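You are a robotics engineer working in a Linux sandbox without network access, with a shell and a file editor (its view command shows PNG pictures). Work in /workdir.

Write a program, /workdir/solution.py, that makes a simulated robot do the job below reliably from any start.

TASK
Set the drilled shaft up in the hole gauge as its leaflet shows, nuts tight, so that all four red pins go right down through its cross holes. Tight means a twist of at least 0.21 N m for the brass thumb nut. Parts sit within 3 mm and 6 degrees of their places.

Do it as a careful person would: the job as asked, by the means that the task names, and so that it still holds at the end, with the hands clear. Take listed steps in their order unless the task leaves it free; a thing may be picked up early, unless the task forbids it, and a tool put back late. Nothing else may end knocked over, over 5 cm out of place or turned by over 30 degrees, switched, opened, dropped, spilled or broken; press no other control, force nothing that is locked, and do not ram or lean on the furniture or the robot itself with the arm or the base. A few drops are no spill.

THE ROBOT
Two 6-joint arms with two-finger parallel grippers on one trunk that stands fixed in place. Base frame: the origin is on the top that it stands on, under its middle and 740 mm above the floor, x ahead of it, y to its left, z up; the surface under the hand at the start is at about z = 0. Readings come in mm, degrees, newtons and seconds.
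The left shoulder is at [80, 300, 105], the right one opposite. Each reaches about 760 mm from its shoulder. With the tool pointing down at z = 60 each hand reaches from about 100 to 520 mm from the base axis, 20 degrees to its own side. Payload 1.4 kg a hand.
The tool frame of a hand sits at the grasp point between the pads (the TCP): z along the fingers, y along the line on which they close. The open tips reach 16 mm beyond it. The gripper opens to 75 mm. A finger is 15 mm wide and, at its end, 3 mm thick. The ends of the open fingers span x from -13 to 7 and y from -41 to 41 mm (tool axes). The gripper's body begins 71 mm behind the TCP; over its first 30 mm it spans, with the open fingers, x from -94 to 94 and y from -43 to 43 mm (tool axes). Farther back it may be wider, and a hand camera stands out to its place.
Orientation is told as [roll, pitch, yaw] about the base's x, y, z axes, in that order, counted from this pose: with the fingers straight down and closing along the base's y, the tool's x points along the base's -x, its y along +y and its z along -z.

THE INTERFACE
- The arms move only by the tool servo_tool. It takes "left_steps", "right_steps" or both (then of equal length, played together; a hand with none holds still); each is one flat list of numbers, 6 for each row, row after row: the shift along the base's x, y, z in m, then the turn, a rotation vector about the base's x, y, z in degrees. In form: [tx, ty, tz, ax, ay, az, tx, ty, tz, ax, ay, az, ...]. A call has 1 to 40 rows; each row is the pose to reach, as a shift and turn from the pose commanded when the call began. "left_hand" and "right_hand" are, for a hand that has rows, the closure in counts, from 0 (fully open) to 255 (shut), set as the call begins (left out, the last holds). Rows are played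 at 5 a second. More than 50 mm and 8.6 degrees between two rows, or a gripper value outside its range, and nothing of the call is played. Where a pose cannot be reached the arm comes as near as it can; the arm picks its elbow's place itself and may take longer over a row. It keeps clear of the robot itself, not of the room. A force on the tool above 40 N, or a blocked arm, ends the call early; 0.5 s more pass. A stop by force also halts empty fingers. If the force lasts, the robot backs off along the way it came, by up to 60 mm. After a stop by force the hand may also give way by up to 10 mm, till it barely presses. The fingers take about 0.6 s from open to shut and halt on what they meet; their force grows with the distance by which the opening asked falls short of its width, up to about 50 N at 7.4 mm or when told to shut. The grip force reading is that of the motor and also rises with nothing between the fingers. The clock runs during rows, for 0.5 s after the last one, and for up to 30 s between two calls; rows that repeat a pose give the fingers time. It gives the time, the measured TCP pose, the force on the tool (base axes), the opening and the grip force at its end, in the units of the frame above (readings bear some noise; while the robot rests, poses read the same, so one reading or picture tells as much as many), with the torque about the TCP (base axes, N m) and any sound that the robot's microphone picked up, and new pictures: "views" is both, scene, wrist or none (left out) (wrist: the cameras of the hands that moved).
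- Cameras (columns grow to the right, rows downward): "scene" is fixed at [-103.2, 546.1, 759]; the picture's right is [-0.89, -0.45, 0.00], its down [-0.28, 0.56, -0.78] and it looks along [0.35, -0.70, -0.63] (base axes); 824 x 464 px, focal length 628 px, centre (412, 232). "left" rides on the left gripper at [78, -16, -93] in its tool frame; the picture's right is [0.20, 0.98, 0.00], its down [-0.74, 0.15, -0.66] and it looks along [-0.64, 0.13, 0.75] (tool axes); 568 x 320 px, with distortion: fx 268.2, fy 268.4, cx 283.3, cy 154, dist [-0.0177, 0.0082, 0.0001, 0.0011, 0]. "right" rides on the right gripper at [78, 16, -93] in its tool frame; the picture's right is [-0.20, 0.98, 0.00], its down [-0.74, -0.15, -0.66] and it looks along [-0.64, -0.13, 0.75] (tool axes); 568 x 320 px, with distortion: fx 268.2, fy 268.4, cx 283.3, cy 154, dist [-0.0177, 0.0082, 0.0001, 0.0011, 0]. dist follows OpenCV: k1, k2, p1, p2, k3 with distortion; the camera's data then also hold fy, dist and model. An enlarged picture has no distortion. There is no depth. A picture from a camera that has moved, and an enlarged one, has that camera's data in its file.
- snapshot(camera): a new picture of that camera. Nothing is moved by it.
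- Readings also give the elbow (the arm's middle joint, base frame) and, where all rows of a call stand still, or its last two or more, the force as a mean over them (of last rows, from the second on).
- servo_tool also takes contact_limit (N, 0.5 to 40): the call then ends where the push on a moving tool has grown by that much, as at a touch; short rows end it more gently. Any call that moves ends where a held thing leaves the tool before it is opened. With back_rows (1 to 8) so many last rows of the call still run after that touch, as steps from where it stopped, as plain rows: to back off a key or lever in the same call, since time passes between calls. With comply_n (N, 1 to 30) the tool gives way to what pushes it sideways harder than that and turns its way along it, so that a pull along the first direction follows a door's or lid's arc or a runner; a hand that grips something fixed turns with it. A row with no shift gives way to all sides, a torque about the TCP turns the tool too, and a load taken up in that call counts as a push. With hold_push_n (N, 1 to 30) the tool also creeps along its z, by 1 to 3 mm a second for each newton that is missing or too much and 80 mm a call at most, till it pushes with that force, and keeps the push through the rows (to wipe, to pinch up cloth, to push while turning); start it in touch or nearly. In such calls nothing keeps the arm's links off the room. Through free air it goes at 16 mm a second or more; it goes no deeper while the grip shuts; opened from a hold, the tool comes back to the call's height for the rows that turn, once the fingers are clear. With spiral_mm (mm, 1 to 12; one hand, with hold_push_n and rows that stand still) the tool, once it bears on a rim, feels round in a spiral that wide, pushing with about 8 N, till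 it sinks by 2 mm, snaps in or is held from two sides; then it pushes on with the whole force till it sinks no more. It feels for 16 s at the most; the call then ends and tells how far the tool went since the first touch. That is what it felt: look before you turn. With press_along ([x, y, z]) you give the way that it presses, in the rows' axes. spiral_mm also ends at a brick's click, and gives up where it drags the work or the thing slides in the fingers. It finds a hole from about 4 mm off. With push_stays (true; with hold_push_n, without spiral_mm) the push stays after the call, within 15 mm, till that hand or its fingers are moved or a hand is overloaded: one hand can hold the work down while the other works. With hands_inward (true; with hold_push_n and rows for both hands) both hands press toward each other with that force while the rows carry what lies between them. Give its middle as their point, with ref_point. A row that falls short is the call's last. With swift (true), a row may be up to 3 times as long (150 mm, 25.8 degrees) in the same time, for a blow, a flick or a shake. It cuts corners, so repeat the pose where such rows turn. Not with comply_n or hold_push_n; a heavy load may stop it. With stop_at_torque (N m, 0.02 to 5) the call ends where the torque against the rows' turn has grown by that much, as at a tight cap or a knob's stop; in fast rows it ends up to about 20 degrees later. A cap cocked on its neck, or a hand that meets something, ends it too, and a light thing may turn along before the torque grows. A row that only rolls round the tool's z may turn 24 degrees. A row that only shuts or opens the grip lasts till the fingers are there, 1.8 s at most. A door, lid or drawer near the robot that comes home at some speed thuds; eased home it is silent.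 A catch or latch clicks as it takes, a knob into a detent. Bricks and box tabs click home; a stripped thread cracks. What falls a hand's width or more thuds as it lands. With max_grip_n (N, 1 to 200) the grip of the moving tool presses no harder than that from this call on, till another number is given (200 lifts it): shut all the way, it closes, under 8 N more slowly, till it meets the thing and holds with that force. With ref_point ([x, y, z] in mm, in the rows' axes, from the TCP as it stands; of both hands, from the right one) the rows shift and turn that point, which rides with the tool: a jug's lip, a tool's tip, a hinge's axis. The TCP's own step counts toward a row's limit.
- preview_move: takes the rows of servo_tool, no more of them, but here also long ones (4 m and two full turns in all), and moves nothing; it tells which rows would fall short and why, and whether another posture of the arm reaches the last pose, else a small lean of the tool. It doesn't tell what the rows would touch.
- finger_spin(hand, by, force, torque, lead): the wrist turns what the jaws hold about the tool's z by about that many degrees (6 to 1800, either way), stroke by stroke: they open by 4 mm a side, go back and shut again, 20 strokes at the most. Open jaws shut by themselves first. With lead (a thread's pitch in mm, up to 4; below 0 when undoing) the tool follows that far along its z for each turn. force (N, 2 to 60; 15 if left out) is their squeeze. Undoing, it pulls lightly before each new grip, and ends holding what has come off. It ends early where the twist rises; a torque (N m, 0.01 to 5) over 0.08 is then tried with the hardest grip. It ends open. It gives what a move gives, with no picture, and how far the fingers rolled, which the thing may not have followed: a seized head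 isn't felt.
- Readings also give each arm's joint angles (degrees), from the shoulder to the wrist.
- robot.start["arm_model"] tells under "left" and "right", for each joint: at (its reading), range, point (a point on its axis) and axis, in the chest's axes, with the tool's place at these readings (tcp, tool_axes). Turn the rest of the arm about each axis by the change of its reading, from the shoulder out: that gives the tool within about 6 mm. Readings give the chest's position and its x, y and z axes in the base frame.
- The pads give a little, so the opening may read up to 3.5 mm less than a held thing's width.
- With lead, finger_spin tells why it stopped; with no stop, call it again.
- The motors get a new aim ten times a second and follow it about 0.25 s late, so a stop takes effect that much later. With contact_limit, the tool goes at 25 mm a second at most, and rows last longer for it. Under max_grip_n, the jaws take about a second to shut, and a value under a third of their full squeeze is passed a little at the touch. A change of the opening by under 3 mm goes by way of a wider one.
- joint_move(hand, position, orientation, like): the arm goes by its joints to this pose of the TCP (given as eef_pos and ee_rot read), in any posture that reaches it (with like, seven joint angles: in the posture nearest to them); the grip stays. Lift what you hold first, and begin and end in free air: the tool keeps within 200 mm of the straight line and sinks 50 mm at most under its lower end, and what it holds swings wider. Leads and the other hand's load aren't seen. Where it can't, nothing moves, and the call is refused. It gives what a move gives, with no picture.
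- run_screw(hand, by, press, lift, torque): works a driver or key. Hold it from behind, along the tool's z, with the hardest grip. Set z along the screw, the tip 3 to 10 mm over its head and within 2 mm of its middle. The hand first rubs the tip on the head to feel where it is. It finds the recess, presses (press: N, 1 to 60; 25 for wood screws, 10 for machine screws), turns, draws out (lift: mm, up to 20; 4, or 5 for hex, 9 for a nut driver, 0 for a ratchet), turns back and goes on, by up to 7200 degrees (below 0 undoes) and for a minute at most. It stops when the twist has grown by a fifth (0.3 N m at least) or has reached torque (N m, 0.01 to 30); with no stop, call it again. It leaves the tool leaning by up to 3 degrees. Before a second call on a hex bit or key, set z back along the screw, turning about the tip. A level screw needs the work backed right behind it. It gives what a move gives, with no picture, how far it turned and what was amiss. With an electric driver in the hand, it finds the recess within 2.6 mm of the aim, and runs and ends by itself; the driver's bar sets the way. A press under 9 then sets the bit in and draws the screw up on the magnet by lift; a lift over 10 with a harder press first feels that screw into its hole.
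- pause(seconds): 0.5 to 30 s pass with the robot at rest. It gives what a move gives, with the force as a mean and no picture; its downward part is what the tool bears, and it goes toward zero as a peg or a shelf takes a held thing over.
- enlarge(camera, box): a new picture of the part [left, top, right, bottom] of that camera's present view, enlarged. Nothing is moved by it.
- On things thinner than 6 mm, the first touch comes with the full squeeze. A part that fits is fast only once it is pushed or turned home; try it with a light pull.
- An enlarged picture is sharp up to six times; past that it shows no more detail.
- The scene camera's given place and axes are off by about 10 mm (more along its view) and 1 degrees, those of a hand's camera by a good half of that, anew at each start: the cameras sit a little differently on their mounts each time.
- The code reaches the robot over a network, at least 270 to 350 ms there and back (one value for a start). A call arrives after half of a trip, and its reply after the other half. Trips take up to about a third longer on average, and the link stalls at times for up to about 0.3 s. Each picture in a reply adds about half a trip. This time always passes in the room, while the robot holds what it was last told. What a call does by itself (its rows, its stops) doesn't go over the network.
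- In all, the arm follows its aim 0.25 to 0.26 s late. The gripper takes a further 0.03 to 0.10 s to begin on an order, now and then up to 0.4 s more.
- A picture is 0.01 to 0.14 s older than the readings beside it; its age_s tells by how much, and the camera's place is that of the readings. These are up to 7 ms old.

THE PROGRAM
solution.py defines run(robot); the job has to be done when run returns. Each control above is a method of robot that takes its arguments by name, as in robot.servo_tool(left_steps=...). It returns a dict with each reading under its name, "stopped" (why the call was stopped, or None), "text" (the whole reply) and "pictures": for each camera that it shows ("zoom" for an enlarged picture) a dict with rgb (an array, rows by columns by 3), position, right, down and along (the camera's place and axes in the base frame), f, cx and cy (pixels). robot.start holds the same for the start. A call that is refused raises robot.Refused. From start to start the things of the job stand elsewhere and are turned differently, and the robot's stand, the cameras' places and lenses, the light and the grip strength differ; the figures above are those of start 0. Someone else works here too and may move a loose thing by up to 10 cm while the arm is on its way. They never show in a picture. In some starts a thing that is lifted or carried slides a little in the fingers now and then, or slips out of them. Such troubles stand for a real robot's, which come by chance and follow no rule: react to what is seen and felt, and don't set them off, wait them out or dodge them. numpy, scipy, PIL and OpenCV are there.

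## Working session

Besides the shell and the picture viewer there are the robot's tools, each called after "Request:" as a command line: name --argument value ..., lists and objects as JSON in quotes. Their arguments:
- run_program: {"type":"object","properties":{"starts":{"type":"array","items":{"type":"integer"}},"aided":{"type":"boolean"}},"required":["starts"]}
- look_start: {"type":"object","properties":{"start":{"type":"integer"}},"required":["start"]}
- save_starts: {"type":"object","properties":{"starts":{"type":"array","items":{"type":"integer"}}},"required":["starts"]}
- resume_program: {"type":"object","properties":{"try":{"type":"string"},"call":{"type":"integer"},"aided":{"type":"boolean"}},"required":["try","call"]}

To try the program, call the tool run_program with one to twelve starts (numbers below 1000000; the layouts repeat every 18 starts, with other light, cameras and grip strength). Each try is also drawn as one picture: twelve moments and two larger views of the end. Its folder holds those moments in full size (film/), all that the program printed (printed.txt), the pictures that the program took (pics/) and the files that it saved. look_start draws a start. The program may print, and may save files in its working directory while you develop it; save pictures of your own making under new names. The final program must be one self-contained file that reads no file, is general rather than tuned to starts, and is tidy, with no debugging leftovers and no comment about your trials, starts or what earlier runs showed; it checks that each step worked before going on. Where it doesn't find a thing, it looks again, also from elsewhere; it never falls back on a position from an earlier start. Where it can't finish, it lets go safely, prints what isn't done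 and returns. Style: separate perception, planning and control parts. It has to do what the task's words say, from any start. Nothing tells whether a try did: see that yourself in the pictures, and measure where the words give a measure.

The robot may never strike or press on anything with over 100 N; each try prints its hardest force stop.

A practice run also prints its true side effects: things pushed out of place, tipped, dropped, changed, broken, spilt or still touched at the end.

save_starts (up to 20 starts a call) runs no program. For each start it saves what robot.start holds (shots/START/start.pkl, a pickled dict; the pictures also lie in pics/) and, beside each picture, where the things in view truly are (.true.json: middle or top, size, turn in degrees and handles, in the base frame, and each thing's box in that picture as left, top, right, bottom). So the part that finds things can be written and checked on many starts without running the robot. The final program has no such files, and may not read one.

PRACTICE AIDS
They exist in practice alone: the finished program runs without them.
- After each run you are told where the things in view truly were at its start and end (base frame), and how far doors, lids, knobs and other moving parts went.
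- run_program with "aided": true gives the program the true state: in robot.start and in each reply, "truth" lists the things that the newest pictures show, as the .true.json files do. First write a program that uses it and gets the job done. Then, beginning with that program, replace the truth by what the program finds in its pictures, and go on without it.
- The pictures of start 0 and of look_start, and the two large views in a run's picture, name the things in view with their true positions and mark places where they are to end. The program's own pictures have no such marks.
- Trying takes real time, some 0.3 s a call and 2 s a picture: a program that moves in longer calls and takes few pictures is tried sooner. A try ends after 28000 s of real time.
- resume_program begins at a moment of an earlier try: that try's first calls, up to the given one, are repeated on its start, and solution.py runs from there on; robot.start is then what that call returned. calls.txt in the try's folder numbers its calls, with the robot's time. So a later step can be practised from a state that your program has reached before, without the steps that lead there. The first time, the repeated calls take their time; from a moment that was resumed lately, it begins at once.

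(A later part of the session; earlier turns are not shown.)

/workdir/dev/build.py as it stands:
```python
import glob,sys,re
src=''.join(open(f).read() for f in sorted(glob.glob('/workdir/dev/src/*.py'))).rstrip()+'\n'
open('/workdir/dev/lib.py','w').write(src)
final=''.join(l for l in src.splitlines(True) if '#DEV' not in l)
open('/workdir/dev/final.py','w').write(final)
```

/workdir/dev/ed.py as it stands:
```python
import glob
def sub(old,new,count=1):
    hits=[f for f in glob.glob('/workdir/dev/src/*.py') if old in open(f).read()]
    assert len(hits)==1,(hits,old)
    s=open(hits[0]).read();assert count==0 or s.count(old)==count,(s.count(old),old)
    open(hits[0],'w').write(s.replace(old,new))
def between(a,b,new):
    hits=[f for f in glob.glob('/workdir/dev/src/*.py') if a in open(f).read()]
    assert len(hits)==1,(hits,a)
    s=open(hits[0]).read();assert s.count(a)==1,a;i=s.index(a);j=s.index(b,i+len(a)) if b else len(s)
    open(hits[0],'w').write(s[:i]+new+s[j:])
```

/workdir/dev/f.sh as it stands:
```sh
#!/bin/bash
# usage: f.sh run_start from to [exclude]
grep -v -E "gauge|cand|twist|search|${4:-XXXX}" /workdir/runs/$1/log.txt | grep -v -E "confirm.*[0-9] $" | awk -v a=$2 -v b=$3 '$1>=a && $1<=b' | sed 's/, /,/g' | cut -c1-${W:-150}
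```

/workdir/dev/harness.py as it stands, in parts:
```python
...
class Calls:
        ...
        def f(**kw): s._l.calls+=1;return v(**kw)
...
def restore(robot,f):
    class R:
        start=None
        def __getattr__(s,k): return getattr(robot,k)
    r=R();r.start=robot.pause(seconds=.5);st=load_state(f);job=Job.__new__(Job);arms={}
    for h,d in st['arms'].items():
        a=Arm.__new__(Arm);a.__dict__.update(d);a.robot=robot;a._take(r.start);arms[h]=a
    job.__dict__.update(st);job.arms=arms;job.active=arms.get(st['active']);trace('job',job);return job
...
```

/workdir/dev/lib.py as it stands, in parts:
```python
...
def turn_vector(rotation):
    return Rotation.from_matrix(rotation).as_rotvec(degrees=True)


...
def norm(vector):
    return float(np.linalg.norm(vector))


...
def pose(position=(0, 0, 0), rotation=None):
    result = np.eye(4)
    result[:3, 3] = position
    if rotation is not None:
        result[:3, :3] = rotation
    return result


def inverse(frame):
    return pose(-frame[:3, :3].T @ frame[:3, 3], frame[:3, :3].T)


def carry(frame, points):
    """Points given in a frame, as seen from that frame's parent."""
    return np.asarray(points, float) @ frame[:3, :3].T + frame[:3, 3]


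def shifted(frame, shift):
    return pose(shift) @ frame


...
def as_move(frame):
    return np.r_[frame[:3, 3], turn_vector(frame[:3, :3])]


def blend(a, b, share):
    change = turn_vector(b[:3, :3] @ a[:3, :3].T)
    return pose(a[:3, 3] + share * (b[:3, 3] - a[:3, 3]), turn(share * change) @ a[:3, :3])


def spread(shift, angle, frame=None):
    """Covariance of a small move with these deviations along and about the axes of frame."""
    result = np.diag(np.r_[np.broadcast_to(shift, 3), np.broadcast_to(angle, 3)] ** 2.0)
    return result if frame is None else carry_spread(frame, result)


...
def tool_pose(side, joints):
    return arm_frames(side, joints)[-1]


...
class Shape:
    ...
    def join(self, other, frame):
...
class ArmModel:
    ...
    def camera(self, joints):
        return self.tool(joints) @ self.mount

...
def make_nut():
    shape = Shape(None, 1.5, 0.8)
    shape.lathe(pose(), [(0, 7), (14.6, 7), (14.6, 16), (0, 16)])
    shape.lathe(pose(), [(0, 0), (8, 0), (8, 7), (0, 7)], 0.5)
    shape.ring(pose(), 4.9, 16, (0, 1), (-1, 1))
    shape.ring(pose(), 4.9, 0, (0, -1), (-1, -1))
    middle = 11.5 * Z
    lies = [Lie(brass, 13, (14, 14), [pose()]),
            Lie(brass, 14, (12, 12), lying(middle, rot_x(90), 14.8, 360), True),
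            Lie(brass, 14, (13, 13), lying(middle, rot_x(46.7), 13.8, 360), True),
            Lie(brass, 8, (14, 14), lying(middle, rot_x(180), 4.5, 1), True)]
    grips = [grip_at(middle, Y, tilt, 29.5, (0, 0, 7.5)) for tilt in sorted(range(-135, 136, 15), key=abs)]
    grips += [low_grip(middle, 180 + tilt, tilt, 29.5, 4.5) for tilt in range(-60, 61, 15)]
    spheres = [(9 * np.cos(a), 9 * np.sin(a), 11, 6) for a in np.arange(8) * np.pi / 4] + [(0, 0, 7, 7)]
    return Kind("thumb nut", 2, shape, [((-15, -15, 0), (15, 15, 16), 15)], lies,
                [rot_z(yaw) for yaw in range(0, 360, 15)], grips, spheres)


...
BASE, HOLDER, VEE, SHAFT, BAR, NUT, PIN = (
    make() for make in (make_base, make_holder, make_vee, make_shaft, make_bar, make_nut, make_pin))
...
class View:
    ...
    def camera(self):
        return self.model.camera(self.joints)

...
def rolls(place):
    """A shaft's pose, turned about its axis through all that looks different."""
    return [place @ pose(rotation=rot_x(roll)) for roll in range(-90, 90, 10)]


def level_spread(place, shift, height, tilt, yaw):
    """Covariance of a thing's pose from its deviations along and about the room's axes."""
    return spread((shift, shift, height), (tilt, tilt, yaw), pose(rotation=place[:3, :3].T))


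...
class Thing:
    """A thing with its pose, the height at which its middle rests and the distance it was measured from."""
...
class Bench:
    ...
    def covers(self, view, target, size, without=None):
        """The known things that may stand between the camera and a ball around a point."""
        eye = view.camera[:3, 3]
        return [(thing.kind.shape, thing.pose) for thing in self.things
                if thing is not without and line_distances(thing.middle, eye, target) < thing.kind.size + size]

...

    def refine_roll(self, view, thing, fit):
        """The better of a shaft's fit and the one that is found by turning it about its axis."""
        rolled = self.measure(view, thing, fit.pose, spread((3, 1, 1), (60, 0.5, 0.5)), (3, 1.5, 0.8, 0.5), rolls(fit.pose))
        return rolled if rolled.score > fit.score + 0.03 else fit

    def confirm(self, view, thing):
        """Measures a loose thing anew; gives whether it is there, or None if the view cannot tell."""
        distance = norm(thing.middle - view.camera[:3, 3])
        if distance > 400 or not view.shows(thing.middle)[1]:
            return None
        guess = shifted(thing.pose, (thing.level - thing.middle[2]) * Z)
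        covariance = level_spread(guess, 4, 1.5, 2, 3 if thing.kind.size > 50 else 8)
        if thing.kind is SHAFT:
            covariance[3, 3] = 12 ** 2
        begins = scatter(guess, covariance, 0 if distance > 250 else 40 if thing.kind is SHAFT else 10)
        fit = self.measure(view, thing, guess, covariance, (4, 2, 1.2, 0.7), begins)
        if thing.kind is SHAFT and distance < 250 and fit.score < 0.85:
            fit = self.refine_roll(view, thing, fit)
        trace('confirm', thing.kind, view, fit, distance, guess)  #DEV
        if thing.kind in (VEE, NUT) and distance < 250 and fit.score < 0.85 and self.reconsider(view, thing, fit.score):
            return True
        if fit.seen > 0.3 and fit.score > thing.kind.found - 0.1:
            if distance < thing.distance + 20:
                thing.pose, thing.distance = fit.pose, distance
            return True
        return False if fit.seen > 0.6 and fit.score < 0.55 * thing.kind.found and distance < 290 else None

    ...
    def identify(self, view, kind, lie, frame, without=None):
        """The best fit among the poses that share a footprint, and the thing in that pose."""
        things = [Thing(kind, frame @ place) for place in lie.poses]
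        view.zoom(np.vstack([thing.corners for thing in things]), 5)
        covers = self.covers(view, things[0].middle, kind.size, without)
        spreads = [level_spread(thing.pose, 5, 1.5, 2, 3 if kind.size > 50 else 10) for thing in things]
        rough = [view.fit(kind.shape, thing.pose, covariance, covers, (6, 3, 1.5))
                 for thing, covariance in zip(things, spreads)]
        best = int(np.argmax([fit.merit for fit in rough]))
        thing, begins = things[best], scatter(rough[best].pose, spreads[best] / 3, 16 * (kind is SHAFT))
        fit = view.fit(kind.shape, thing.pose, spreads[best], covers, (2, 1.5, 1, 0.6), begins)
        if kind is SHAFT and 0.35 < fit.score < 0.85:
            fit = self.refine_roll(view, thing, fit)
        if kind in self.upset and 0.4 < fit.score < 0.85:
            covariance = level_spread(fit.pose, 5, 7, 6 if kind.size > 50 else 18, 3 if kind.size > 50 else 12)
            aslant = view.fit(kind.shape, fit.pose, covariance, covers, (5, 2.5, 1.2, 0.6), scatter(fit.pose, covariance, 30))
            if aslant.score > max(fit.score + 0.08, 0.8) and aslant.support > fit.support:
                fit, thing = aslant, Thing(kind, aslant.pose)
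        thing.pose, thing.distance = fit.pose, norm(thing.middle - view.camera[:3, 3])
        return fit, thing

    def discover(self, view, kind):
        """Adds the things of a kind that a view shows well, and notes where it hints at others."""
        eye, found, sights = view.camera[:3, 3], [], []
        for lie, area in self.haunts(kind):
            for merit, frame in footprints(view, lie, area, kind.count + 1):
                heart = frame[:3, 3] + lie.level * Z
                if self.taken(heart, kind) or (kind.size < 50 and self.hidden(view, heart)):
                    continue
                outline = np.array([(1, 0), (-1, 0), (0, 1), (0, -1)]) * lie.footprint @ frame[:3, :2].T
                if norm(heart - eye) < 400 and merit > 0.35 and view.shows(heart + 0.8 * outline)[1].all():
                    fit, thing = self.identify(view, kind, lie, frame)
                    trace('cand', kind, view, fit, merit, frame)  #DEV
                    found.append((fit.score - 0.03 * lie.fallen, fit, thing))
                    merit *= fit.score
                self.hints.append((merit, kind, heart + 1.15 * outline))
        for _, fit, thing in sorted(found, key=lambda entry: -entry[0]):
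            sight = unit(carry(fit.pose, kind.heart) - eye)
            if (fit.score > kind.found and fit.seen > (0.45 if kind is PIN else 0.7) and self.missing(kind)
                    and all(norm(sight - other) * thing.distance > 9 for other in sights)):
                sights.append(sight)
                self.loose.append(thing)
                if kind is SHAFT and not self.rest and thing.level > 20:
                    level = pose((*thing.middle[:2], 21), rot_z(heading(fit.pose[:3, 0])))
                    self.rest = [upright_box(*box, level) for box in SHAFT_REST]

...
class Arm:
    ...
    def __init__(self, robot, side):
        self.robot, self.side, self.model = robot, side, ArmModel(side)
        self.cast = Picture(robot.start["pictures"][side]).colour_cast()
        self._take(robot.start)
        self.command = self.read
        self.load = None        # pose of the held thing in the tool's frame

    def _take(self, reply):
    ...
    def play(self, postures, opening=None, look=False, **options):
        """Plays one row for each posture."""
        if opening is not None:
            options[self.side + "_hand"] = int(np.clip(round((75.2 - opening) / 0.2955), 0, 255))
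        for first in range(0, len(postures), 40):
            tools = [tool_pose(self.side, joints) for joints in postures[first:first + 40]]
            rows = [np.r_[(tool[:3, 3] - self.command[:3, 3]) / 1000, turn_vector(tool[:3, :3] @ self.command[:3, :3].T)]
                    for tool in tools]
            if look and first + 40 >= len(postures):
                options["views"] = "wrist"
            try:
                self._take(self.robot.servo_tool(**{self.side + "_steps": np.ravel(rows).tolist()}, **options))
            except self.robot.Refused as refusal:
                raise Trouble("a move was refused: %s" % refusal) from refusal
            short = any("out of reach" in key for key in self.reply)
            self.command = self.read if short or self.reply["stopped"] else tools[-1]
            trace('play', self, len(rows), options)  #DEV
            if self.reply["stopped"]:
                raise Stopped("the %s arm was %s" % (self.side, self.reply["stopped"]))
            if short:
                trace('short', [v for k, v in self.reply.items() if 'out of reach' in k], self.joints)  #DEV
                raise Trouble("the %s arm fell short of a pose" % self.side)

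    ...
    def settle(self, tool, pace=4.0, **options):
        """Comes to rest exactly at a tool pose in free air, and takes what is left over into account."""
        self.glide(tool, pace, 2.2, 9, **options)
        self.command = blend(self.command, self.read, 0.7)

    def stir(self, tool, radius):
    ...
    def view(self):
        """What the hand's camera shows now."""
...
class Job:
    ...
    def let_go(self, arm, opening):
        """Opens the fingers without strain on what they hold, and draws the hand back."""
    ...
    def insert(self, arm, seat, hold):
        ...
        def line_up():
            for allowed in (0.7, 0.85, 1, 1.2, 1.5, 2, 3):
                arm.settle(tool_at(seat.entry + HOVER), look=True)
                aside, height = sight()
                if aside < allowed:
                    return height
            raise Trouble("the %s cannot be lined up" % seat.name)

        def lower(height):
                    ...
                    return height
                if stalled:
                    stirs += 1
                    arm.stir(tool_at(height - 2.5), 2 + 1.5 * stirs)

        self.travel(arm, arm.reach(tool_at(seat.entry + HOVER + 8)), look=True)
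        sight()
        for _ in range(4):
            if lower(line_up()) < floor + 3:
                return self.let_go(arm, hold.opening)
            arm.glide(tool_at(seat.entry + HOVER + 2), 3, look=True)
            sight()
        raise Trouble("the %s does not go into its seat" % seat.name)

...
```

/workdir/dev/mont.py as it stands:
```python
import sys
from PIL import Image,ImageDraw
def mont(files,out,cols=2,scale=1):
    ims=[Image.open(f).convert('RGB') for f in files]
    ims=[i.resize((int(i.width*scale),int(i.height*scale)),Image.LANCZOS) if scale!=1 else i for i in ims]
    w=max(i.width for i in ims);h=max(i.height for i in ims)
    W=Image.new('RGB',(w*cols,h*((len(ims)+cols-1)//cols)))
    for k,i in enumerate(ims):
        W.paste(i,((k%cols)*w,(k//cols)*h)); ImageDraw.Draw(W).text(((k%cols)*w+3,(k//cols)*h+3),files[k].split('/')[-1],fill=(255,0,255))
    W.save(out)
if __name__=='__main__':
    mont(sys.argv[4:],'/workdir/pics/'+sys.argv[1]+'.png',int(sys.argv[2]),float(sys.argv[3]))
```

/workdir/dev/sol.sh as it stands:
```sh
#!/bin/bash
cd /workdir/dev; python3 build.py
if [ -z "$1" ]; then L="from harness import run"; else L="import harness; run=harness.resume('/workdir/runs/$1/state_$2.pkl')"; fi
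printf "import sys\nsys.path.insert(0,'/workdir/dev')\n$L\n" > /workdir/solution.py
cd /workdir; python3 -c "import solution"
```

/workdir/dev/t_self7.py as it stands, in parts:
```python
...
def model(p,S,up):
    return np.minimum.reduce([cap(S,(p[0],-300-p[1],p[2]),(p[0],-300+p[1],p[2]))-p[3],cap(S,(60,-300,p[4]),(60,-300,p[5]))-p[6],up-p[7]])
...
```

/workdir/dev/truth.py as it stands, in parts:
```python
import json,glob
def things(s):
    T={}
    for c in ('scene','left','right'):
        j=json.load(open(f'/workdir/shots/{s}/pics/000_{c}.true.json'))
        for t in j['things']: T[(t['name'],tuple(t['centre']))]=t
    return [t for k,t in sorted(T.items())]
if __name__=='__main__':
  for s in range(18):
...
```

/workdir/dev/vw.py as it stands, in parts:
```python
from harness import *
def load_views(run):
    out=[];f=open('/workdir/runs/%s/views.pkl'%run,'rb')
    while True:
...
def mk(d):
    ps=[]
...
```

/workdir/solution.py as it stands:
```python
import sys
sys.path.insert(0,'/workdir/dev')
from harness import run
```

```bash
cd /workdir/dev; python3 - <<'E'
from ed import *
sub("[(0, 7), (14.6, 7), (14.6, 16), (0, 16)]","[(0, 7), (14.85, 7), (14.85, 16), (0, 16)]")
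sub('''            if lower(line_up()) < floor + 3:
                return self.let_go(arm, hold.opening)
''','''            height = lower(line_up())
            if height < floor + 3:
                return self.let_go(arm, hold.opening)
            if abs(height - seat.entry) < 3.5:
                # The part bears on the seat's mouth, so the pictures misjudge its distance by what it seems off that.
                line = carry(inverse(frame), arm.model.camera(arm.joints)[:3, 3]) - seat.pose[:3, 3]
                seat = seat._replace(pose=shifted(seat.pose, (height - seat.entry) * line / line[2]))
''')
E
./sol.sh 020_start38 285; W=150 ./f.sh 020_start51 290 1160 | grep -E "MOVE|sight|TROU|short|check|load|confirm|at grip" | cut -c1-135 | awk 'NR<62'
```

```text
 293     load vee block s0.95 v0.85  [0.4,0.1,-0.2,-0.1,-0.8,-0.1] #63
 293   sight vee block 2 [[-1.8,-1.3,25.4],[-1.8,-1.3,25.6]] cmd [-0.5,-1.2,23.0] F [0.0,0.0,-1.2] w 45.7
 297     load vee block s0.92 v0.85  [-0.1,-0.1,0.1,-0.0,0.0,-0.1] #65
 297   sight vee block 2 [[0.9,0.9,10.9],[0.8,0.9,10.7]] cmd [0.8,0.8,11.4] F [0.3,0.3,-1.1] w 45.7
 301     load vee block s0.92 v0.85  [-0.1,-0.1,0.1,-0.1,0.2,-0.1] #67
 301   sight vee block 2 [[0.2,-0.9,11.8],[0.2,-0.9,11.7]] cmd [-0.2,-0.7,12.3] F [-1.0,-0.5,-2.1] w 45.7
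 304     load vee block s0.93 v0.85  [-0.0,-0.0,0.0,-0.0,0.1,-0.0] #69
 304   sight vee block 2 [[-0.6,0.2,12.6],[-0.5,0.2,12.6]] cmd [-0.4,0.3,12.9] F [0.6,0.7,-2.5] w 45.7
 308     load vee block s0.92 v0.85  [-0.0,0.0,0.1,0.2,-0.0,-0.0] #71
 308   sight vee block 2 [[0.7,-0.2,1.7],[0.6,-0.2,1.7]] cmd [0.8,0.9,2.5] F [-1.0,-2.9,-2.3] w 45.7
 312     load vee block s0.93 v0.85  [-0.0,0.0,0.0,0.0,-0.1,0.1] #73
 312   sight vee block 2 [[0.6,0.2,0.8],[0.7,0.2,0.9]] cmd [0.6,-0.7,-3.1] F [0.0,0.2,0.4] w 45.7
 320     check vee block s0.93 v1.00  [0.3,0.5] #76
 320 MOVE call 123 real 175 shaft left c25 from [415.  75.  21.] tilt 1>0 open 30>30 w10 short 0
 335     confirm shaft s0.78 v0.85 [416.3,75.6,20.5] 168.8 #77
 343     at grip shaft s0.79 v0.88  [1.0,-0.3,1.6] #78
 348     load shaft s0.69 v0.47  [0.4,-0.2,-0.6,-0.8,0.0,-0.0] #79
 354     load shaft s0.58 v0.48  [0.8,0.6,0.4,2.8,-4.8,-0.0] #80
 354   sight shaft [[-0.4,6.1,31.6],[-1.5,6.7,31.5],[-0.0,5.2,22.1],[-1.1,5.7,22.0]] cmd [-0.3,1.9,25.9] F [0.3,1.5,-0.9] w 9.0
 358     load shaft s0.66 v0.48  [0.2,0.0,-0.0,-0.1,-0.6,0.0] #82
 358   sight shaft [[-0.2,7.4,16.4],[-0.5,7.0,16.4],[-0.2,6.2,13.8],[-0.5,5.7,13.8]] cmd [-0.3,4.7,15.1] F [4.3,-5.9,1.1] w 9.0
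 363     load shaft s0.65 v0.49  [-0.1,0.0,0.1,0.0,-0.1,-0.0] #84
 363   sight shaft [[-0.2,7.3,15.7],[-0.4,6.9,15.7],[-0.1,5.9,13.7],[-0.4,5.5,13.7]] cmd [0.0,4.7,15.3] F [3.5,-2.1,-0.7] w 9.0
 367     load shaft s0.67 v0.49  [-0.0,0.0,0.1,0.1,-0.0,-0.1] #86
 367   sight shaft [[-0.1,7.1,15.9],[-0.3,6.7,15.9],[-0.1,5.4,14.1],[-0.3,5.1,14.1]] cmd [-0.1,4.3,15.6] F [5.3,-4.0,0.6] w 9.0
 371     load shaft s0.57 v0.49  [-0.1,-0.0,0.1,-0.2,-0.0,-0.1] #88
 371   sight shaft [[-0.1,7.1,19.9],[-0.2,6.5,19.8],[-0.0,5.8,18.2],[-0.2,5.2,18.2]] cmd [-0.1,4.6,18.7] F [3.9,0.8,-2.2] w 9.0
 376     load shaft s0.65 v0.49  [-0.0,0.0,0.0,0.3,0.0,-0.1] #90
 376   sight shaft [[0.0,7.2,19.3],[-0.3,6.9,19.3],[0.0,5.9,16.4],[-0.3,5.7,16.4]] cmd [-0.0,4.5,17.4] F [1.8,1.9,-2.5] w 9.0
 380     load shaft s0.64 v0.49  [-0.1,-0.0,0.1,-0.1,-0.0,-0.1] #92
 380   sight shaft [[-0.1,7.0,19.5],[-0.3,6.6,19.4],[-0.0,4.6,17.4],[-0.3,4.2,17.4]] cmd [-0.1,4.1,18.0] F [5.0,2.7,-0.9] w 9.0
 384     load shaft s0.67 v0.49  [0.1,-0.1,-0.2,-0.2,0.3,-0.3] #94
 384   sight shaft [[-0.2,7.1,18.4],[-0.3,6.6,18.4],[-0.2,5.5,17.0],[-0.3,5.0,17.0]] cmd [-0.2,4.4,17.5] F [5.0,1.0,-0.7] w 9.1
 384 TROUBLE the shaft cannot be lined up
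 387 short ['row 7 (row 7: joint 4 at its end (1 is at the shoulder); short by 3.0 mm and 1.0 degrees)'] [63.4,46.8,45.8,84.6,94.2,-28.
 387 TROUBLE the left arm fell short of a pose
 395     load shaft s0.57 v0.47  [-0.4,-0.3,0.0,-1.1,1.4,0.8] #96
 412     confirm shaft s0.55 v0.88 [135.9,28.0,5.0] 166.6 #97
 412 MOVE call 156 real 237 shaft right c32 from [136.  28.   5.] tilt 8>10 open 30>30 w10 short 0
 428     confirm shaft s0.74 v0.88 [132.5,31.9,6.0] 178.2 #98
 437     at grip shaft s0.76 v0.89  [1.4,-1.8,3.6] #99
 440     at grip shaft s0.73 v0.90  [0.2,-1.4,2.0] #100
 445     load shaft s0.93 v0.46  [0.1,-0.9,-0.0,-2.8,-0.2,-0.4] #101
 449     load shaft s0.97 v0.46  [-1.1,-0.3,0.3,-0.6,3.5,-0.1] #102
 449   sight shaft [[-1.6,-2.1,24.2],[-2.5,-2.2,24.1],[-1.9,-1.5,32.4],[-2.8,-1.6,32.3]] cmd [-0.9,-1.3,23.6] F [1.0,4.0,1.6] w 8.6
 453     load shaft s0.96 v0.46  [-1.9,-0.4,0.1,-1.8,7.8,0.3] #104
 453   sight shaft [[-0.8,3.3,15.0],[-2.5,3.6,14.9],[-1.8,-0.2,30.3],[-3.5,0.0,30.2]] cmd [-1.5,1.4,21.0] F [-0.5,0.3,1.1] w 8.6
 458     load shaft s0.93 v0.50  [-2.3,-0.9,0.3,-3.9,10.0,1.0] #106
 458   sight shaft [[0.3,4.4,8.6],[-2.0,5.3,8.3],[-1.6,-0.4,29.3],[-3.9,0.4,29.1]] cmd [-1.3,1.7,18.2] F [0.7,1.1,0.4] w 8.6
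 463     load shaft s0.37 v0.51  [0.8,-0.4,1.1,-0.5,3.0,-0.6] #108
 463 TROUBLE the shaft is not seen in the hand
 475     load shaft s0.36 v0.48  [0.2,-0.2,1.3,-3.1,2.8,-0.2] #109
 490     confirm shaft s0.40 v0.90 [323.9,-391.9,7.4] 171.3 #110
 569 MOVE call 192 real 343 shaft right c136 from [ 415. -324.   22.] tilt 25>42 open 17>30 w10 short 0
 594     confirm shaft s0.47 v0.77 [418.4,-317.8,21.6] 164.7 #120
 603     at grip shaft s0.48 v0.72  [-0.7,-2.1,-0.3] #121
 603 TROUBLE the shaft is not seen between the fingers
 824     confirm pin s0.46 v0.93 [176.7,207.7,6.8] 302.2 #165
1003 MOVE call 277 real 642 shaft right c67 from [ 304. -379.    7.] tilt 16>33 open 30>30 w10 short 0
1014     confirm shaft s0.88 v0.87 [303.7,-378.6,6.3] 169.3 #200
1023     at grip shaft s0.91 v0.89  [-1.4,0.0,1.2] #201
```

```bash
cd /workdir/runs/020_start51; python3 /workdir/dev/mont.py a 2 0.85 ov/078.jpg ov/084.jpg ov/106.jpg ov/108.jpg ov/110.jpg ov/120.jpg
```

```text
(no output)
```

View /workdir/pics/a.png

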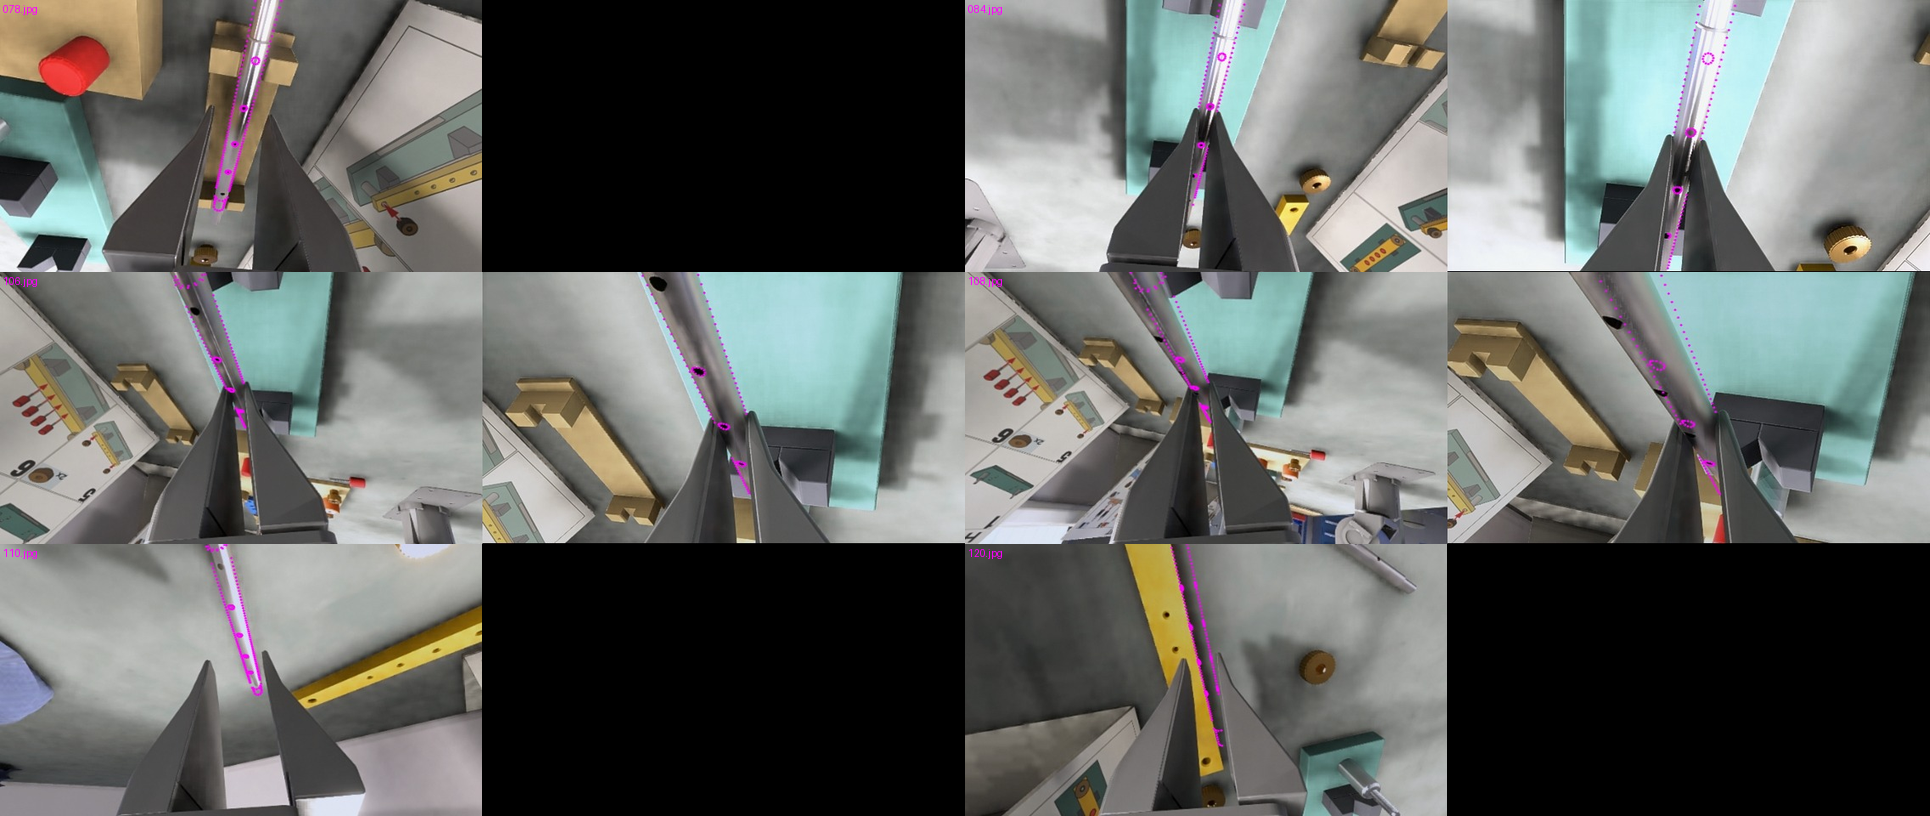

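```bash
cd /workdir/dev; python3 - <<'E'
from ed import *
between("    def refine_roll(self, view, thing, fit):","    def confirm(self, view, thing):","")
sub('''def level_spread(place''','''def refine_shaft(view, fit, covers):
    """Improves a shaft's fit by trying it farther along its axis and turned about it, as its outline hides both."""
    for stage in ("along", "about", "along"):
        if 0.35 < fit.score < 0.9:
            begins = rolls(fit.pose) if stage == "about" else [fit.pose @ pose(x * X) for x in np.arange(-52, 53, 4.33)]
            covariance = spread((60 if stage == "along" else 3, 1.5, 1.5), (60 if stage == "about" else 8, 1, 1))
            other = view.fit(SHAFT.shape, fit.pose, covariance, covers, (3, 1.5, 0.8, 0.5), begins)
            if other.score > fit.score + 0.03 and other.seen > 0.7 * fit.seen:
                fit = other
    return fit


def level_spread(place''')
sub('''        if thing.kind is SHAFT and distance < 250 and fit.score < 0.85:
            fit = self.refine_roll(view, thing, fit)
''','''        if thing.kind is SHAFT and distance < 250:
            fit = refine_shaft(view, fit, self.covers(view, thing.middle, SHAFT.size, thing))
''')
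sub('''        if kind is SHAFT and 0.35 < fit.score < 0.85:
            fit = self.refine_roll(view, thing, fit)
''','''        if kind is SHAFT:
            fit = refine_shaft(view, fit, covers)
''')
E
python3 build.py; cat > t_q.py <<'E'
from vw import *
import truth,time
for run in sorted(glob.glob('/workdir/runs/020_start*'))+sorted(glob.glob('/workdir/runs/017_start*'))+sorted(glob.glob('/workdir/runs/015_start*')):
    try: V=load_views(run.split('/')[-1])
    except FileNotFoundError: continue
    s=int(run.split('start')[1]);T={t['name']:np.array(t['centre']) for t in truth.things(s)};out=[];t0=time.time()
    base={10:(287,-10),12:(287,-10),5:(237,-10),1:(287,-110),16:(286,-260),0:(287,-360),8:(287,-360)}.get(s%18,(286.6,-60))
    for d in V:
        if d['kind']!='shaft' or d['tag'] not in('cand','confirm','at grip') or d['score']<.4: continue
        v,b=mk(d);t=Thing(SHAFT,d['pose']);b.loose=[x for x in b.loose if x.kind is not SHAFT];cv=b.covers(v,t.middle,90)
        f0=v.fit(SHAFT.shape,d['pose'],spread(1,1),cv,(1,.6));f=refine_shaft(v,f0,cv)
        e=f.pose[:3,3]-b.frame[:3,3]+np.r_[base,0]-T['drilled shaft']
        out.append('#%d%s %.2f>%.2f x%.0f r%.0f e%.0f'%(d['n'],d['tag'][1],f0.score,f.score,*as_move(inverse(f0.pose)@f.pose)[[0,3]],norm(e)))
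    print(s,'%.0fs'%(time.time()-t0),' | '.join(out[:14]))
E
python3 t_q.py
```

```text
Traceback (most recent call last):
  File "/workdir/dev/t_q.py", line 6, in <module>
    s=int(run.split('start')[1]);T={t['name']:np.array(t['centre']) for t in truth.things(s)};out=[];t0=time.time()
                                                                             ~~~~~~~~~~~~^^^
  File "/workdir/dev/truth.py", line 5, in things
    j=json.load(open(f'/workdir/shots/{s}/pics/000_{c}.true.json'))
                ~~~~^^^^^^^^^^^^^^^^^^^^^^^^^^^^^^^^^^^^^^^^^^^^^^
FileNotFoundError: [Errno 2] No such file or directory: '/workdir/shots/38/pics/000_scene.true.json'
```

```bash
cd /workdir/dev; sed -i 's/truth.things(s)}/truth.things(s%18)}/' t_q.py; python3 t_q.py | cut -c1-420
```

```text
38 1s #11a 0.79>0.83 x-0 r5 e3 | #12a 0.44>0.44 x0 r0 e152 | #71o 0.91>0.91 x0 r0 e3 | #72t 0.93>0.93 x0 r0 e3
42 0s #50a 0.91>0.91 x0 r0 e1 | #82o 0.93>0.93 x0 r0 e1 | #83t 0.91>0.91 x0 r0 e0
45 1s #10a 0.82>0.82 x0 r0 e2 | #61o 0.91>0.91 x0 r0 e2 | #62t 0.86>0.86 x0 r0 e0
49 1s #1a 0.88>0.88 x0 r0 e3 | #24o 0.41>0.46 x-1 r39 e2 | #58o 0.91>0.91 x0 r0 e1 | #59t 0.97>0.97 x0 r0 e1
51 6s #29a 0.43>0.57 x-39 r-10 e3 | #31a 0.69>0.76 x-26 r-1 e3 | #77o 0.77>0.92 x26 r-0 e2 | #78t 0.80>0.91 x26 r0 e1 | #97o 0.51>0.66 x21 r112 e275 | #98o 0.74>0.98 x-26 r-0 e276 | #99t 0.76>0.97 x-26 r0 e274 | #100t 0.73>0.96 x-26 r0 e274 | #118a 0.58>0.58 x0 r0 e374 | #120o 0.49>0.49 x0 r0 e368 | #121t 0.50>0.50 x0 r0 e367 | #181a 0.54>0.58 x16 r-2 e343 | #190a 0.47>0.69 x4 r34 e449 | #198a 0.94>0.94 x0 r0 e445
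1 6s #40a 0.63>0.63 x0 r0 e3 | #92o 0.64>0.89 x-1 r8 e8 | #93t 0.93>0.93 x0 r0 e8 | #94t 0.93>0.93 x0 r0 e8 | #101a 0.53>0.87 x-0 r30 e33 | #103a 0.49>0.66 x-4 r-16 e39 | #131a 0.51>0.68 x-2 r29 e32 | #142a 0.45>0.58 x-0 r7 e31 | #143a 0.52>0.52 x0 r0 e43 | #144a 0.45>0.50 x27 r-7 e22 | #146a 0.85>0.85 x0 r0 e31 | #148a 0.40>0.54 x-9 r58 e33 | #150o 0.93>0.93 x0 r0 e34 | #151t 0.93>0.93 x0 r0 e33
12 9s #22a 0.95>0.95 x0 r0 e2 | #111o 0.94>0.94 x0 r0 e1 | #112t 0.94>0.94 x0 r0 e2 | #114a 0.43>0.57 x36 r7 e9 | #116a 0.57>0.85 x0 r-91 e11 | #117a 0.55>0.61 x48 r1 e51 | #118a 0.52>0.52 x0 r0 e33 | #121a 0.52>0.52 x0 r0 e26 | #123a 0.62>0.85 x-0 r82 e9 | #125a 0.53>0.62 x8 r-32 e28 | #126a 0.65>0.69 x-48 r-2 e112 | #128o 0.53>0.74 x38 r-7 e52 | #129t 0.42>0.51 x25 r-4 e58 | #130t 0.45>0.45 x0 r0 e74
20 1s #11a 0.74>0.74 x0 r0 e3
23 4s #2a 0.95>0.95 x0 r0 e3 | #23o 0.43>0.62 x-2 r17 e1 | #92o 0.91>0.91 x0 r0 e2 | #93t 0.93>0.93 x0 r0 e2 | #98a 0.62>0.62 x0 r0 e79 | #101o 0.61>0.61 x0 r0 e76 | #102t 0.59>0.59 x0 r0 e75 | #106o 0.61>0.65 x5 r2 e286 | #107o 0.71>0.71 x0 r0 e287 | #108t 0.62>0.75 x-1 r-17 e287 | #130o 0.95>0.95 x0 r0 e225 | #131t 0.91>0.91 x0 r0 e225
0 1s #22a 0.75>0.75 x0 r0 e1 | #23a 0.46>0.74 x-38 r1 e1 | #67o 0.96>0.96 x0 r0 e0 | #68t 0.96>0.96 x0 r0 e2
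12 1s #18a 0.81>0.81 x0 r0 e2 | #19a 0.59>0.81 x-52 r-0 e2 | #68o 0.95>0.95 x0 r0 e2 | #69t 0.95>0.95 x0 r0 e2
20 8s #11a 0.72>0.72 x0 r0 e1 | #41o 0.50>0.50 x0 r0 e2 | #43o 0.60>0.60 x0 r0 e1 | #48o 0.58>0.58 x0 r0 e2 | #53o 0.57>0.57 x0 r0 e2 | #94o 0.85>0.85 x0 r0 e2 | #95t 0.79>0.79 x0 r0 e2 | #96t 0.82>0.82 x0 r0 e2 | #113o 0.51>0.59 x0 r-18 e301 | #135a 0.41>0.53 x-8 r19 e395 | #136a 0.42>0.48 x-0 r-5 e402 | #146a 0.44>0.65 x18 r-33 e158 | #154a 0.44>0.44 x0 r0 e359 | #192a 0.45>0.49 x-17 r4 e92
22 0s #2a 0.94>0.94 x0 r0 e3 | #97o 0.94>0.94 x0 r0 e2 | #98t 0.97>0.97 x0 r0 e2 | #99t 0.97>0.97 x0 r0 e2
23 5s #2a 0.93>0.93 x0 r0 e3 | #24o 0.40>0.58 x-0 r-38 e2 | #56a 0.59>0.59 x0 r0 e1 | #59a 0.41>0.41 x0 r0 e202 | #64a 0.72>0.72 x0 r0 e1 | #67o 0.58>0.58 x0 r0 e1 | #71o 0.53>0.53 x0 r0 e1 | #73o 0.52>0.52 x0 r0 e1 | #75o 0.55>0.55 x0 r0 e1
34 2s #13a 0.43>0.56 x-30 r-17 e281 | #31a 0.86>0.86 x0 r0 e2 | #32a 0.57>0.85 x52 r-0 e2 | #67o 0.96>0.96 x0 r0 e2 | #68t 0.97>0.97 x0 r0 e2
```

```bash
cd /workdir/dev; cat > t_q.py <<'E'
from vw import *
for run in ('020_start38','020_start45','020_start51'):
    P=pickle.load(open('/workdir/runs/%s/plays.pkl'%run,'rb'));L=open('/workdir/runs/%s/log.txt'%run).read().split('\n')
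    stops=[(float(l.split()[0]),'left' if 'left' in l else 'right') for l in L if ' STOP ' in l or 'fell short' in l]
    for side in SIDE:
        acc=np.zeros(6);out=[];res=[];last=0
        for c,s,n,f1,f2,aim,j,ld in P:
            if s!=side: continue
            if any(last<t+.5 and t-.5<=c and h==side and t>last+.5 for t,h in stops): acc[:]=0
            last=c
            if 'settle' in(f1,f2):
                a,b=tool_pose(side,aim),tool_pose(side,j);d=np.r_[b[:3,3]-a[:3,3],turn_vector(b[:3,:3]@a[:3,:3].T)];acc+=.7*d;out.append(norm(acc[:3]));res.append(norm(d[:3]))
        print(run,side,'acc',np.round(out[::max(1,len(out)//22)],0).astype(int),'max %.0f'%max(out),'res',np.percentile(res,[50,90,100]).round(1))
E
python3 t_q.py
```

```text
020_start38 right acc [1 3 5 5 2 4 5 3 4 5 2 2 2 2 1 1 2 4 4 4 4 4 4 3 3 2 2 2 2 2 2 2] max 5 res [1.2 3.6 4.8]
020_start38 left acc [2 2 4 4 2 3 3 2 1 1 2 2 2 2 2 3 3] max 4 res [1.1 2.4 4. ]
020_start45 right acc [1 4 5 2 4 4 4 3 4 2 2 2 1 1 3 3 3 3 2 2 2 2 2 1 1] max 5 res [1.3 3.5 5.3]
020_start45 left acc [2 4 4 3 1 1 2 3 1 2 2] max 4 res [1.3 3.1 3.3]
020_start51 right acc [1 4 5 5 5 2 4 5 6 3 2 4 7 7 1 1 3 4 5 1 4 6 6 3 3 3 1 2 3 4 3 3 4 3 4 2 3 3 3 2] max 7 res [1.8 5.2 8.9]
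020_start51 left acc [ 1  4  8 12 16 20 23 27 21 28 29 29 30 30 30 29 29 29 29 29 30 30 30 30 29 29 30 29 29 29] max 30 res [ 1.7  6.2 30.5]
```

```bash
cd /workdir/dev; python3 - <<'E'
from ed import *
sub('''        self.command = blend(self.command, self.read, 0.7)
''','''        lead = self.lead + 0.7 * (self.command[:3, 3] - self.read[:3, 3])
        if norm(lead) < 8:
            self.command, self.lead = blend(self.command, self.read, 0.7), lead
''')
sub('''        self.command = self.read
        self.load = None        # pose''','''        self.command = self.read
        self.lead = np.zeros(3)     # by which the robot's own aim lies beyond command, to make up for sag
        self.load = None            # pose''')
sub('''            self.command = self.read if short or self.reply["stopped"] else tools[-1]
''','''            self.command = tools[-1]
            if short or self.reply["stopped"]:
                self.command, self.lead = self.read, np.zeros(3)
''')
sub('''            if (fit.score > kind.found and fit.seen''','''            if (fit.score > least and fit.seen''')
sub('''        eye, found, sights = view.camera[:3, 3], [], []
''','''        eye, found, sights = view.camera[:3, 3], [], []
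        least = kind.found if len(self.looks) > 10 else max(kind.found, 0.72)
''')
E
sed -i "s/a.__dict__.update(d);/a.lead=np.zeros(3);a.__dict__.update(d);/" harness.py; ./sol.sh 020_start38 285
```

```text
(no output)
```

Request:
resume_program --try "020_start38" --call 285

```text
start 38: the program ran to its end; ended at 1582 s after 304 calls; force stops 0; side effects: none; picture: runs/021_start38/film.png
truly, at the start (base frame, mm): vee block middle [167.0, 57.0, 15.0], turned 70.0 degrees; vee block middle [193.0, -267.0, 15.0], turned 148.0 degrees; drilled shaft middle [433.0, 120.0, 21.0], turned -74.0 degrees; gauge bar middle [444.0, -255.0, 6.0], turned 96.0 degrees; check pin middle [256.0, 187.0, 7.0], turned 150.0 degrees; check pin middle [345.0, 204.0, 7.0], turned 113.0 degrees; check pin middle [205.0, 108.0, 7.0], turned 117.0 degrees; brass thumb nut middle [345.0, -281.0, 8.0], turned 72.0 degrees; brass thumb nut middle [372.0, -189.0, 8.0], turned 44.0 degrees; long pillar middle [382.0, 256.0, 52.0], turned 90.0 degrees; roller shaft middle [382.0, 368.0, 75.0], turned 90.0 degrees; thumb nut middle [322.0, 256.0, 16.0], turned 90.0 degrees; toothed pulley middle [322.0, 368.0, 15.0], turned 90.0 degrees; kitting board middle [292.0, 312.0, 17.0], turned -90.0 degrees; feed roller middle [262.0, 312.0, 19.0], turned 90.0 degrees; short sleeve middle [262.0, 368.0, 23.0], turned 90.0 degrees
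truly, at the end (base frame, mm): vee block middle [286.0, 1.0, 33.0], turned 90.0 degrees; vee block middle [287.0, -121.0, 33.0], turned -90.0 degrees; gauge bar middle [287.0, -60.0, 59.0], turned 90.0 degrees; check pin middle [286.0, -47.0, 60.0], turned 102.0 degrees; check pin middle [287.0, -73.0, 60.0], turned 90.0 degrees; check pin middle [286.0, -99.0, 60.0], turned 98.0 degrees; check pin middle [287.0, -21.0, 60.0], turned 39.0 degrees; brass thumb nut middle [286.0, 41.0, 73.0], turned 77.0 degrees; brass thumb nut middle [463.0, -111.0, 8.0], turned 176.0 degrees; feed unit base middle [261.0, 510.0, 63.0], turned -90.0 degrees; short sleeve middle [262.0, 368.0, 23.0], turned 90.0 degrees; toothed pulley middle [322.0, 368.0, 15.0], turned 90.0 degrees; bronze bush middle [202.0, 368.0, 17.0], turned 90.0 degrees; top plate middle [381.0, 510.0, 5.0], turned -90.0 degrees; feed roller middle [262.0, 312.0, 19.0], turned 90.0 degrees; kitting board middle [292.0, 312.0, 17.0], turned -90.0 degrees
Trying again: the right arm fell short of a pose
Trying again: a move was refused: row 1 steps farther than a row can; nothing moved
undone 0
seated 10 clock 1581.9
```

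```bash
cd /workdir/dev; grep -E "MOVE|sight thumb|TROU|short \[" ../runs/021_start38/log.txt | sed 's/, /,/g' | cut -c1-170 | head -30
```

```text
   0 MOVE call 286 real 2 thumb nut 2 right c11 from [ 343. -275.    0.] tilt -15>-15 open 50>50 w30 short 0
 750 short ['row 5 (row 5: joint 6 at its end (1 is at the shoulder); short by 11.0 mm and 6.0 degrees)'] [13.1,-10.0,113.0,72.9,91.0,117.0]
 750 TROUBLE the right arm fell short of a pose
 752 TROUBLE a move was refused: row 1 steps farther than a row can; nothing moved
 752 MOVE call 289 real 6 thumb nut 2 right c16 from [ 343. -275.    0.] tilt -15>-15 open 50>50 w30 short 0
 781   sight thumb nut 2 [[5.2,-0.2,26.7],[5.2,-0.1,26.7]] cmd [1.5,0.2,26.5] F [-1.7,-4.6,-2.9] w 29.0
 785   sight thumb nut 2 [[0.7,-1.8,15.1],[0.4,-1.6,15.1]] cmd [0.2,-1.6,15.7] F [0.3,0.9,-0.2] w 29.0
 789   sight thumb nut 2 [[0.7,-0.4,15.7],[0.7,-0.4,15.7]] cmd [0.6,-0.3,16.3] F [-0.2,-0.7,-1.0] w 29.0
 794   sight thumb nut 2 [[-0.4,1.0,12.6],[-0.2,0.9,12.6]] cmd [0.5,1.3,5.7] F [1.3,1.5,3.0] w 29.0
 803   sight thumb nut 2 [[-0.9,0.3,12.8],[-0.7,0.2,12.8]] cmd [-0.1,-0.2,5.4] F [-1.2,-1.3,0.8] w 29.0
 812   sight thumb nut 2 [[-0.8,0.8,12.7],[-0.6,0.6,12.7]] cmd [0.1,0.6,4.9] F [-1.0,-2.6,0.8] w 29.0
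 816   sight thumb nut 2 [[0.4,-0.8,21.1],[0.5,-0.9,21.1]] cmd [0.0,-0.9,19.2] F [-0.3,-1.8,-1.2] w 29.0
 820   sight thumb nut 2 [[0.6,-0.4,16.9],[0.6,-0.5,16.9]] cmd [-0.1,-0.4,16.6] F [0.4,0.5,0.4] w 29.0
 824   sight thumb nut 2 [[-0.3,0.4,12.7],[-0.2,0.3,12.7]] cmd [-0.2,0.1,6.3] F [0.5,2.1,2.5] w 29.0
 834   sight thumb nut 2 [[1.5,-0.7,8.1],[1.2,-0.7,8.1]] cmd [0.3,-0.5,4.9] F [0.6,0.1,-0.5] w 29.1
1074 MOVE call 410 real 264 pin 1 right c292 from [307.  95.   9.] tilt 15>0 open 21>34 w14 relay [155. -25.   7.]
1149 MOVE call 430 real 316 pin 1 left c240 from [343. 213.   8.] tilt -21>-15 open 21>34 w14 relay [100. 101.   7.]
1210 MOVE call 446 real 352 pin 2 left c163 from [251. 197.   8.] tilt -20>70 open 21>34 w14 short 8
1337 MOVE call 492 real 437 pin 3 left c104 from [203. 115.   8.] tilt -20>70 open 34>34 w14 short 4
1418 MOVE call 524 real 489 pin 4 right c75 from [154. -26.   6.] tilt -34>55 open 34>21 w14 short 0
1498 MOVE call 554 real 534 pin 1 right c84 from [100. 101.   7.] tilt -35>55 open 34>26 w14 short 0
```

```bash
cd /workdir/dev; ls; wc -l src/*.py; cat sol.sh; cat build.py; ls /workdir/runs
```

```text
__pycache__
baseobs.pkl
build.py
dbg.py
e1.py
e2.py
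e3.py
e4.py
ed.py
exp.py
f.sh
final.py
finger.pkl
finger2.pkl
harness.py
kin.py
kin0.py
lg.sh
lib.py
mont.py
nuts.pkl
self.pkl
self3.pkl
self6.pkl
sol.sh
src
src_013
src_015
src_017
t_arm.py
t_arm2.py
t_base.py
t_col.py
t_det.py
t_finger.py
t_finger0.py
t_finger2.py
t_g.py
t_p2.py
t_p3.py
t_p4.py
t_parts.py
t_plan.py
t_q.py
t_r.py
t_r2.py
t_r3.py
t_self.py
t_self2.py
t_self3.py
t_self4.py
t_self5.py
t_self6.py
t_self7.py
t_show.py
truth.py
vw.py
    20 src/00_head.py
   161 src/10_geometry.py
   330 src/20_shape.py
   155 src/25_hand.py
   183 src/30_parts.py
   400 src/40_bench.py
   200 src/50_routes.py
   211 src/55_plan.py
   150 src/60_control.py
   496 src/70_job.py
  2306 total
#!/bin/bash
cd /workdir/dev; python3 build.py
if [ -z "$1" ]; then L="from harness import run"; else L="import harness; run=harness.resume('/workdir/runs/$1/state_$2.pkl')"; fi
printf "import sys\nsys.path.insert(0,'/workdir/dev')\n$L\n" > /workdir/solution.py
cd /workdir; python3 -c "import solution"
import glob,sys,re
src=''.join(open(f).read() for f in sorted(glob.glob('/workdir/dev/src/*.py'))).rstrip()+'\n'
open('/workdir/dev/lib.py','w').write(src)
final=''.join(l for l in src.splitlines(True) if '#DEV' not in l)
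open('/workdir/dev/final.py','w').write(final)
002_start11
003_start11
004_start11
005_start0
005_start11
005_start12
005_start4
006_start11
006_start4
007_start11
007_start3
008_start11
008_start3
009_start12
009_start14
009_start17
009_start5
009_start7
009_start8
010_start4
011_start0
011_start12
011_start4
012_start4
013_start0
013_start12
013_start16
013_start4
013_start5
013_start7
014_start3
014_start5
015_start0
015_start12
015_start20
015_start22
015_start23
015_start34
016_start4
017_start1
017_start12
017_start20
017_start23
018_start23
019_start0
020_start38
020_start42
020_start45
020_start46
020_start49
020_start51
021_start38
```

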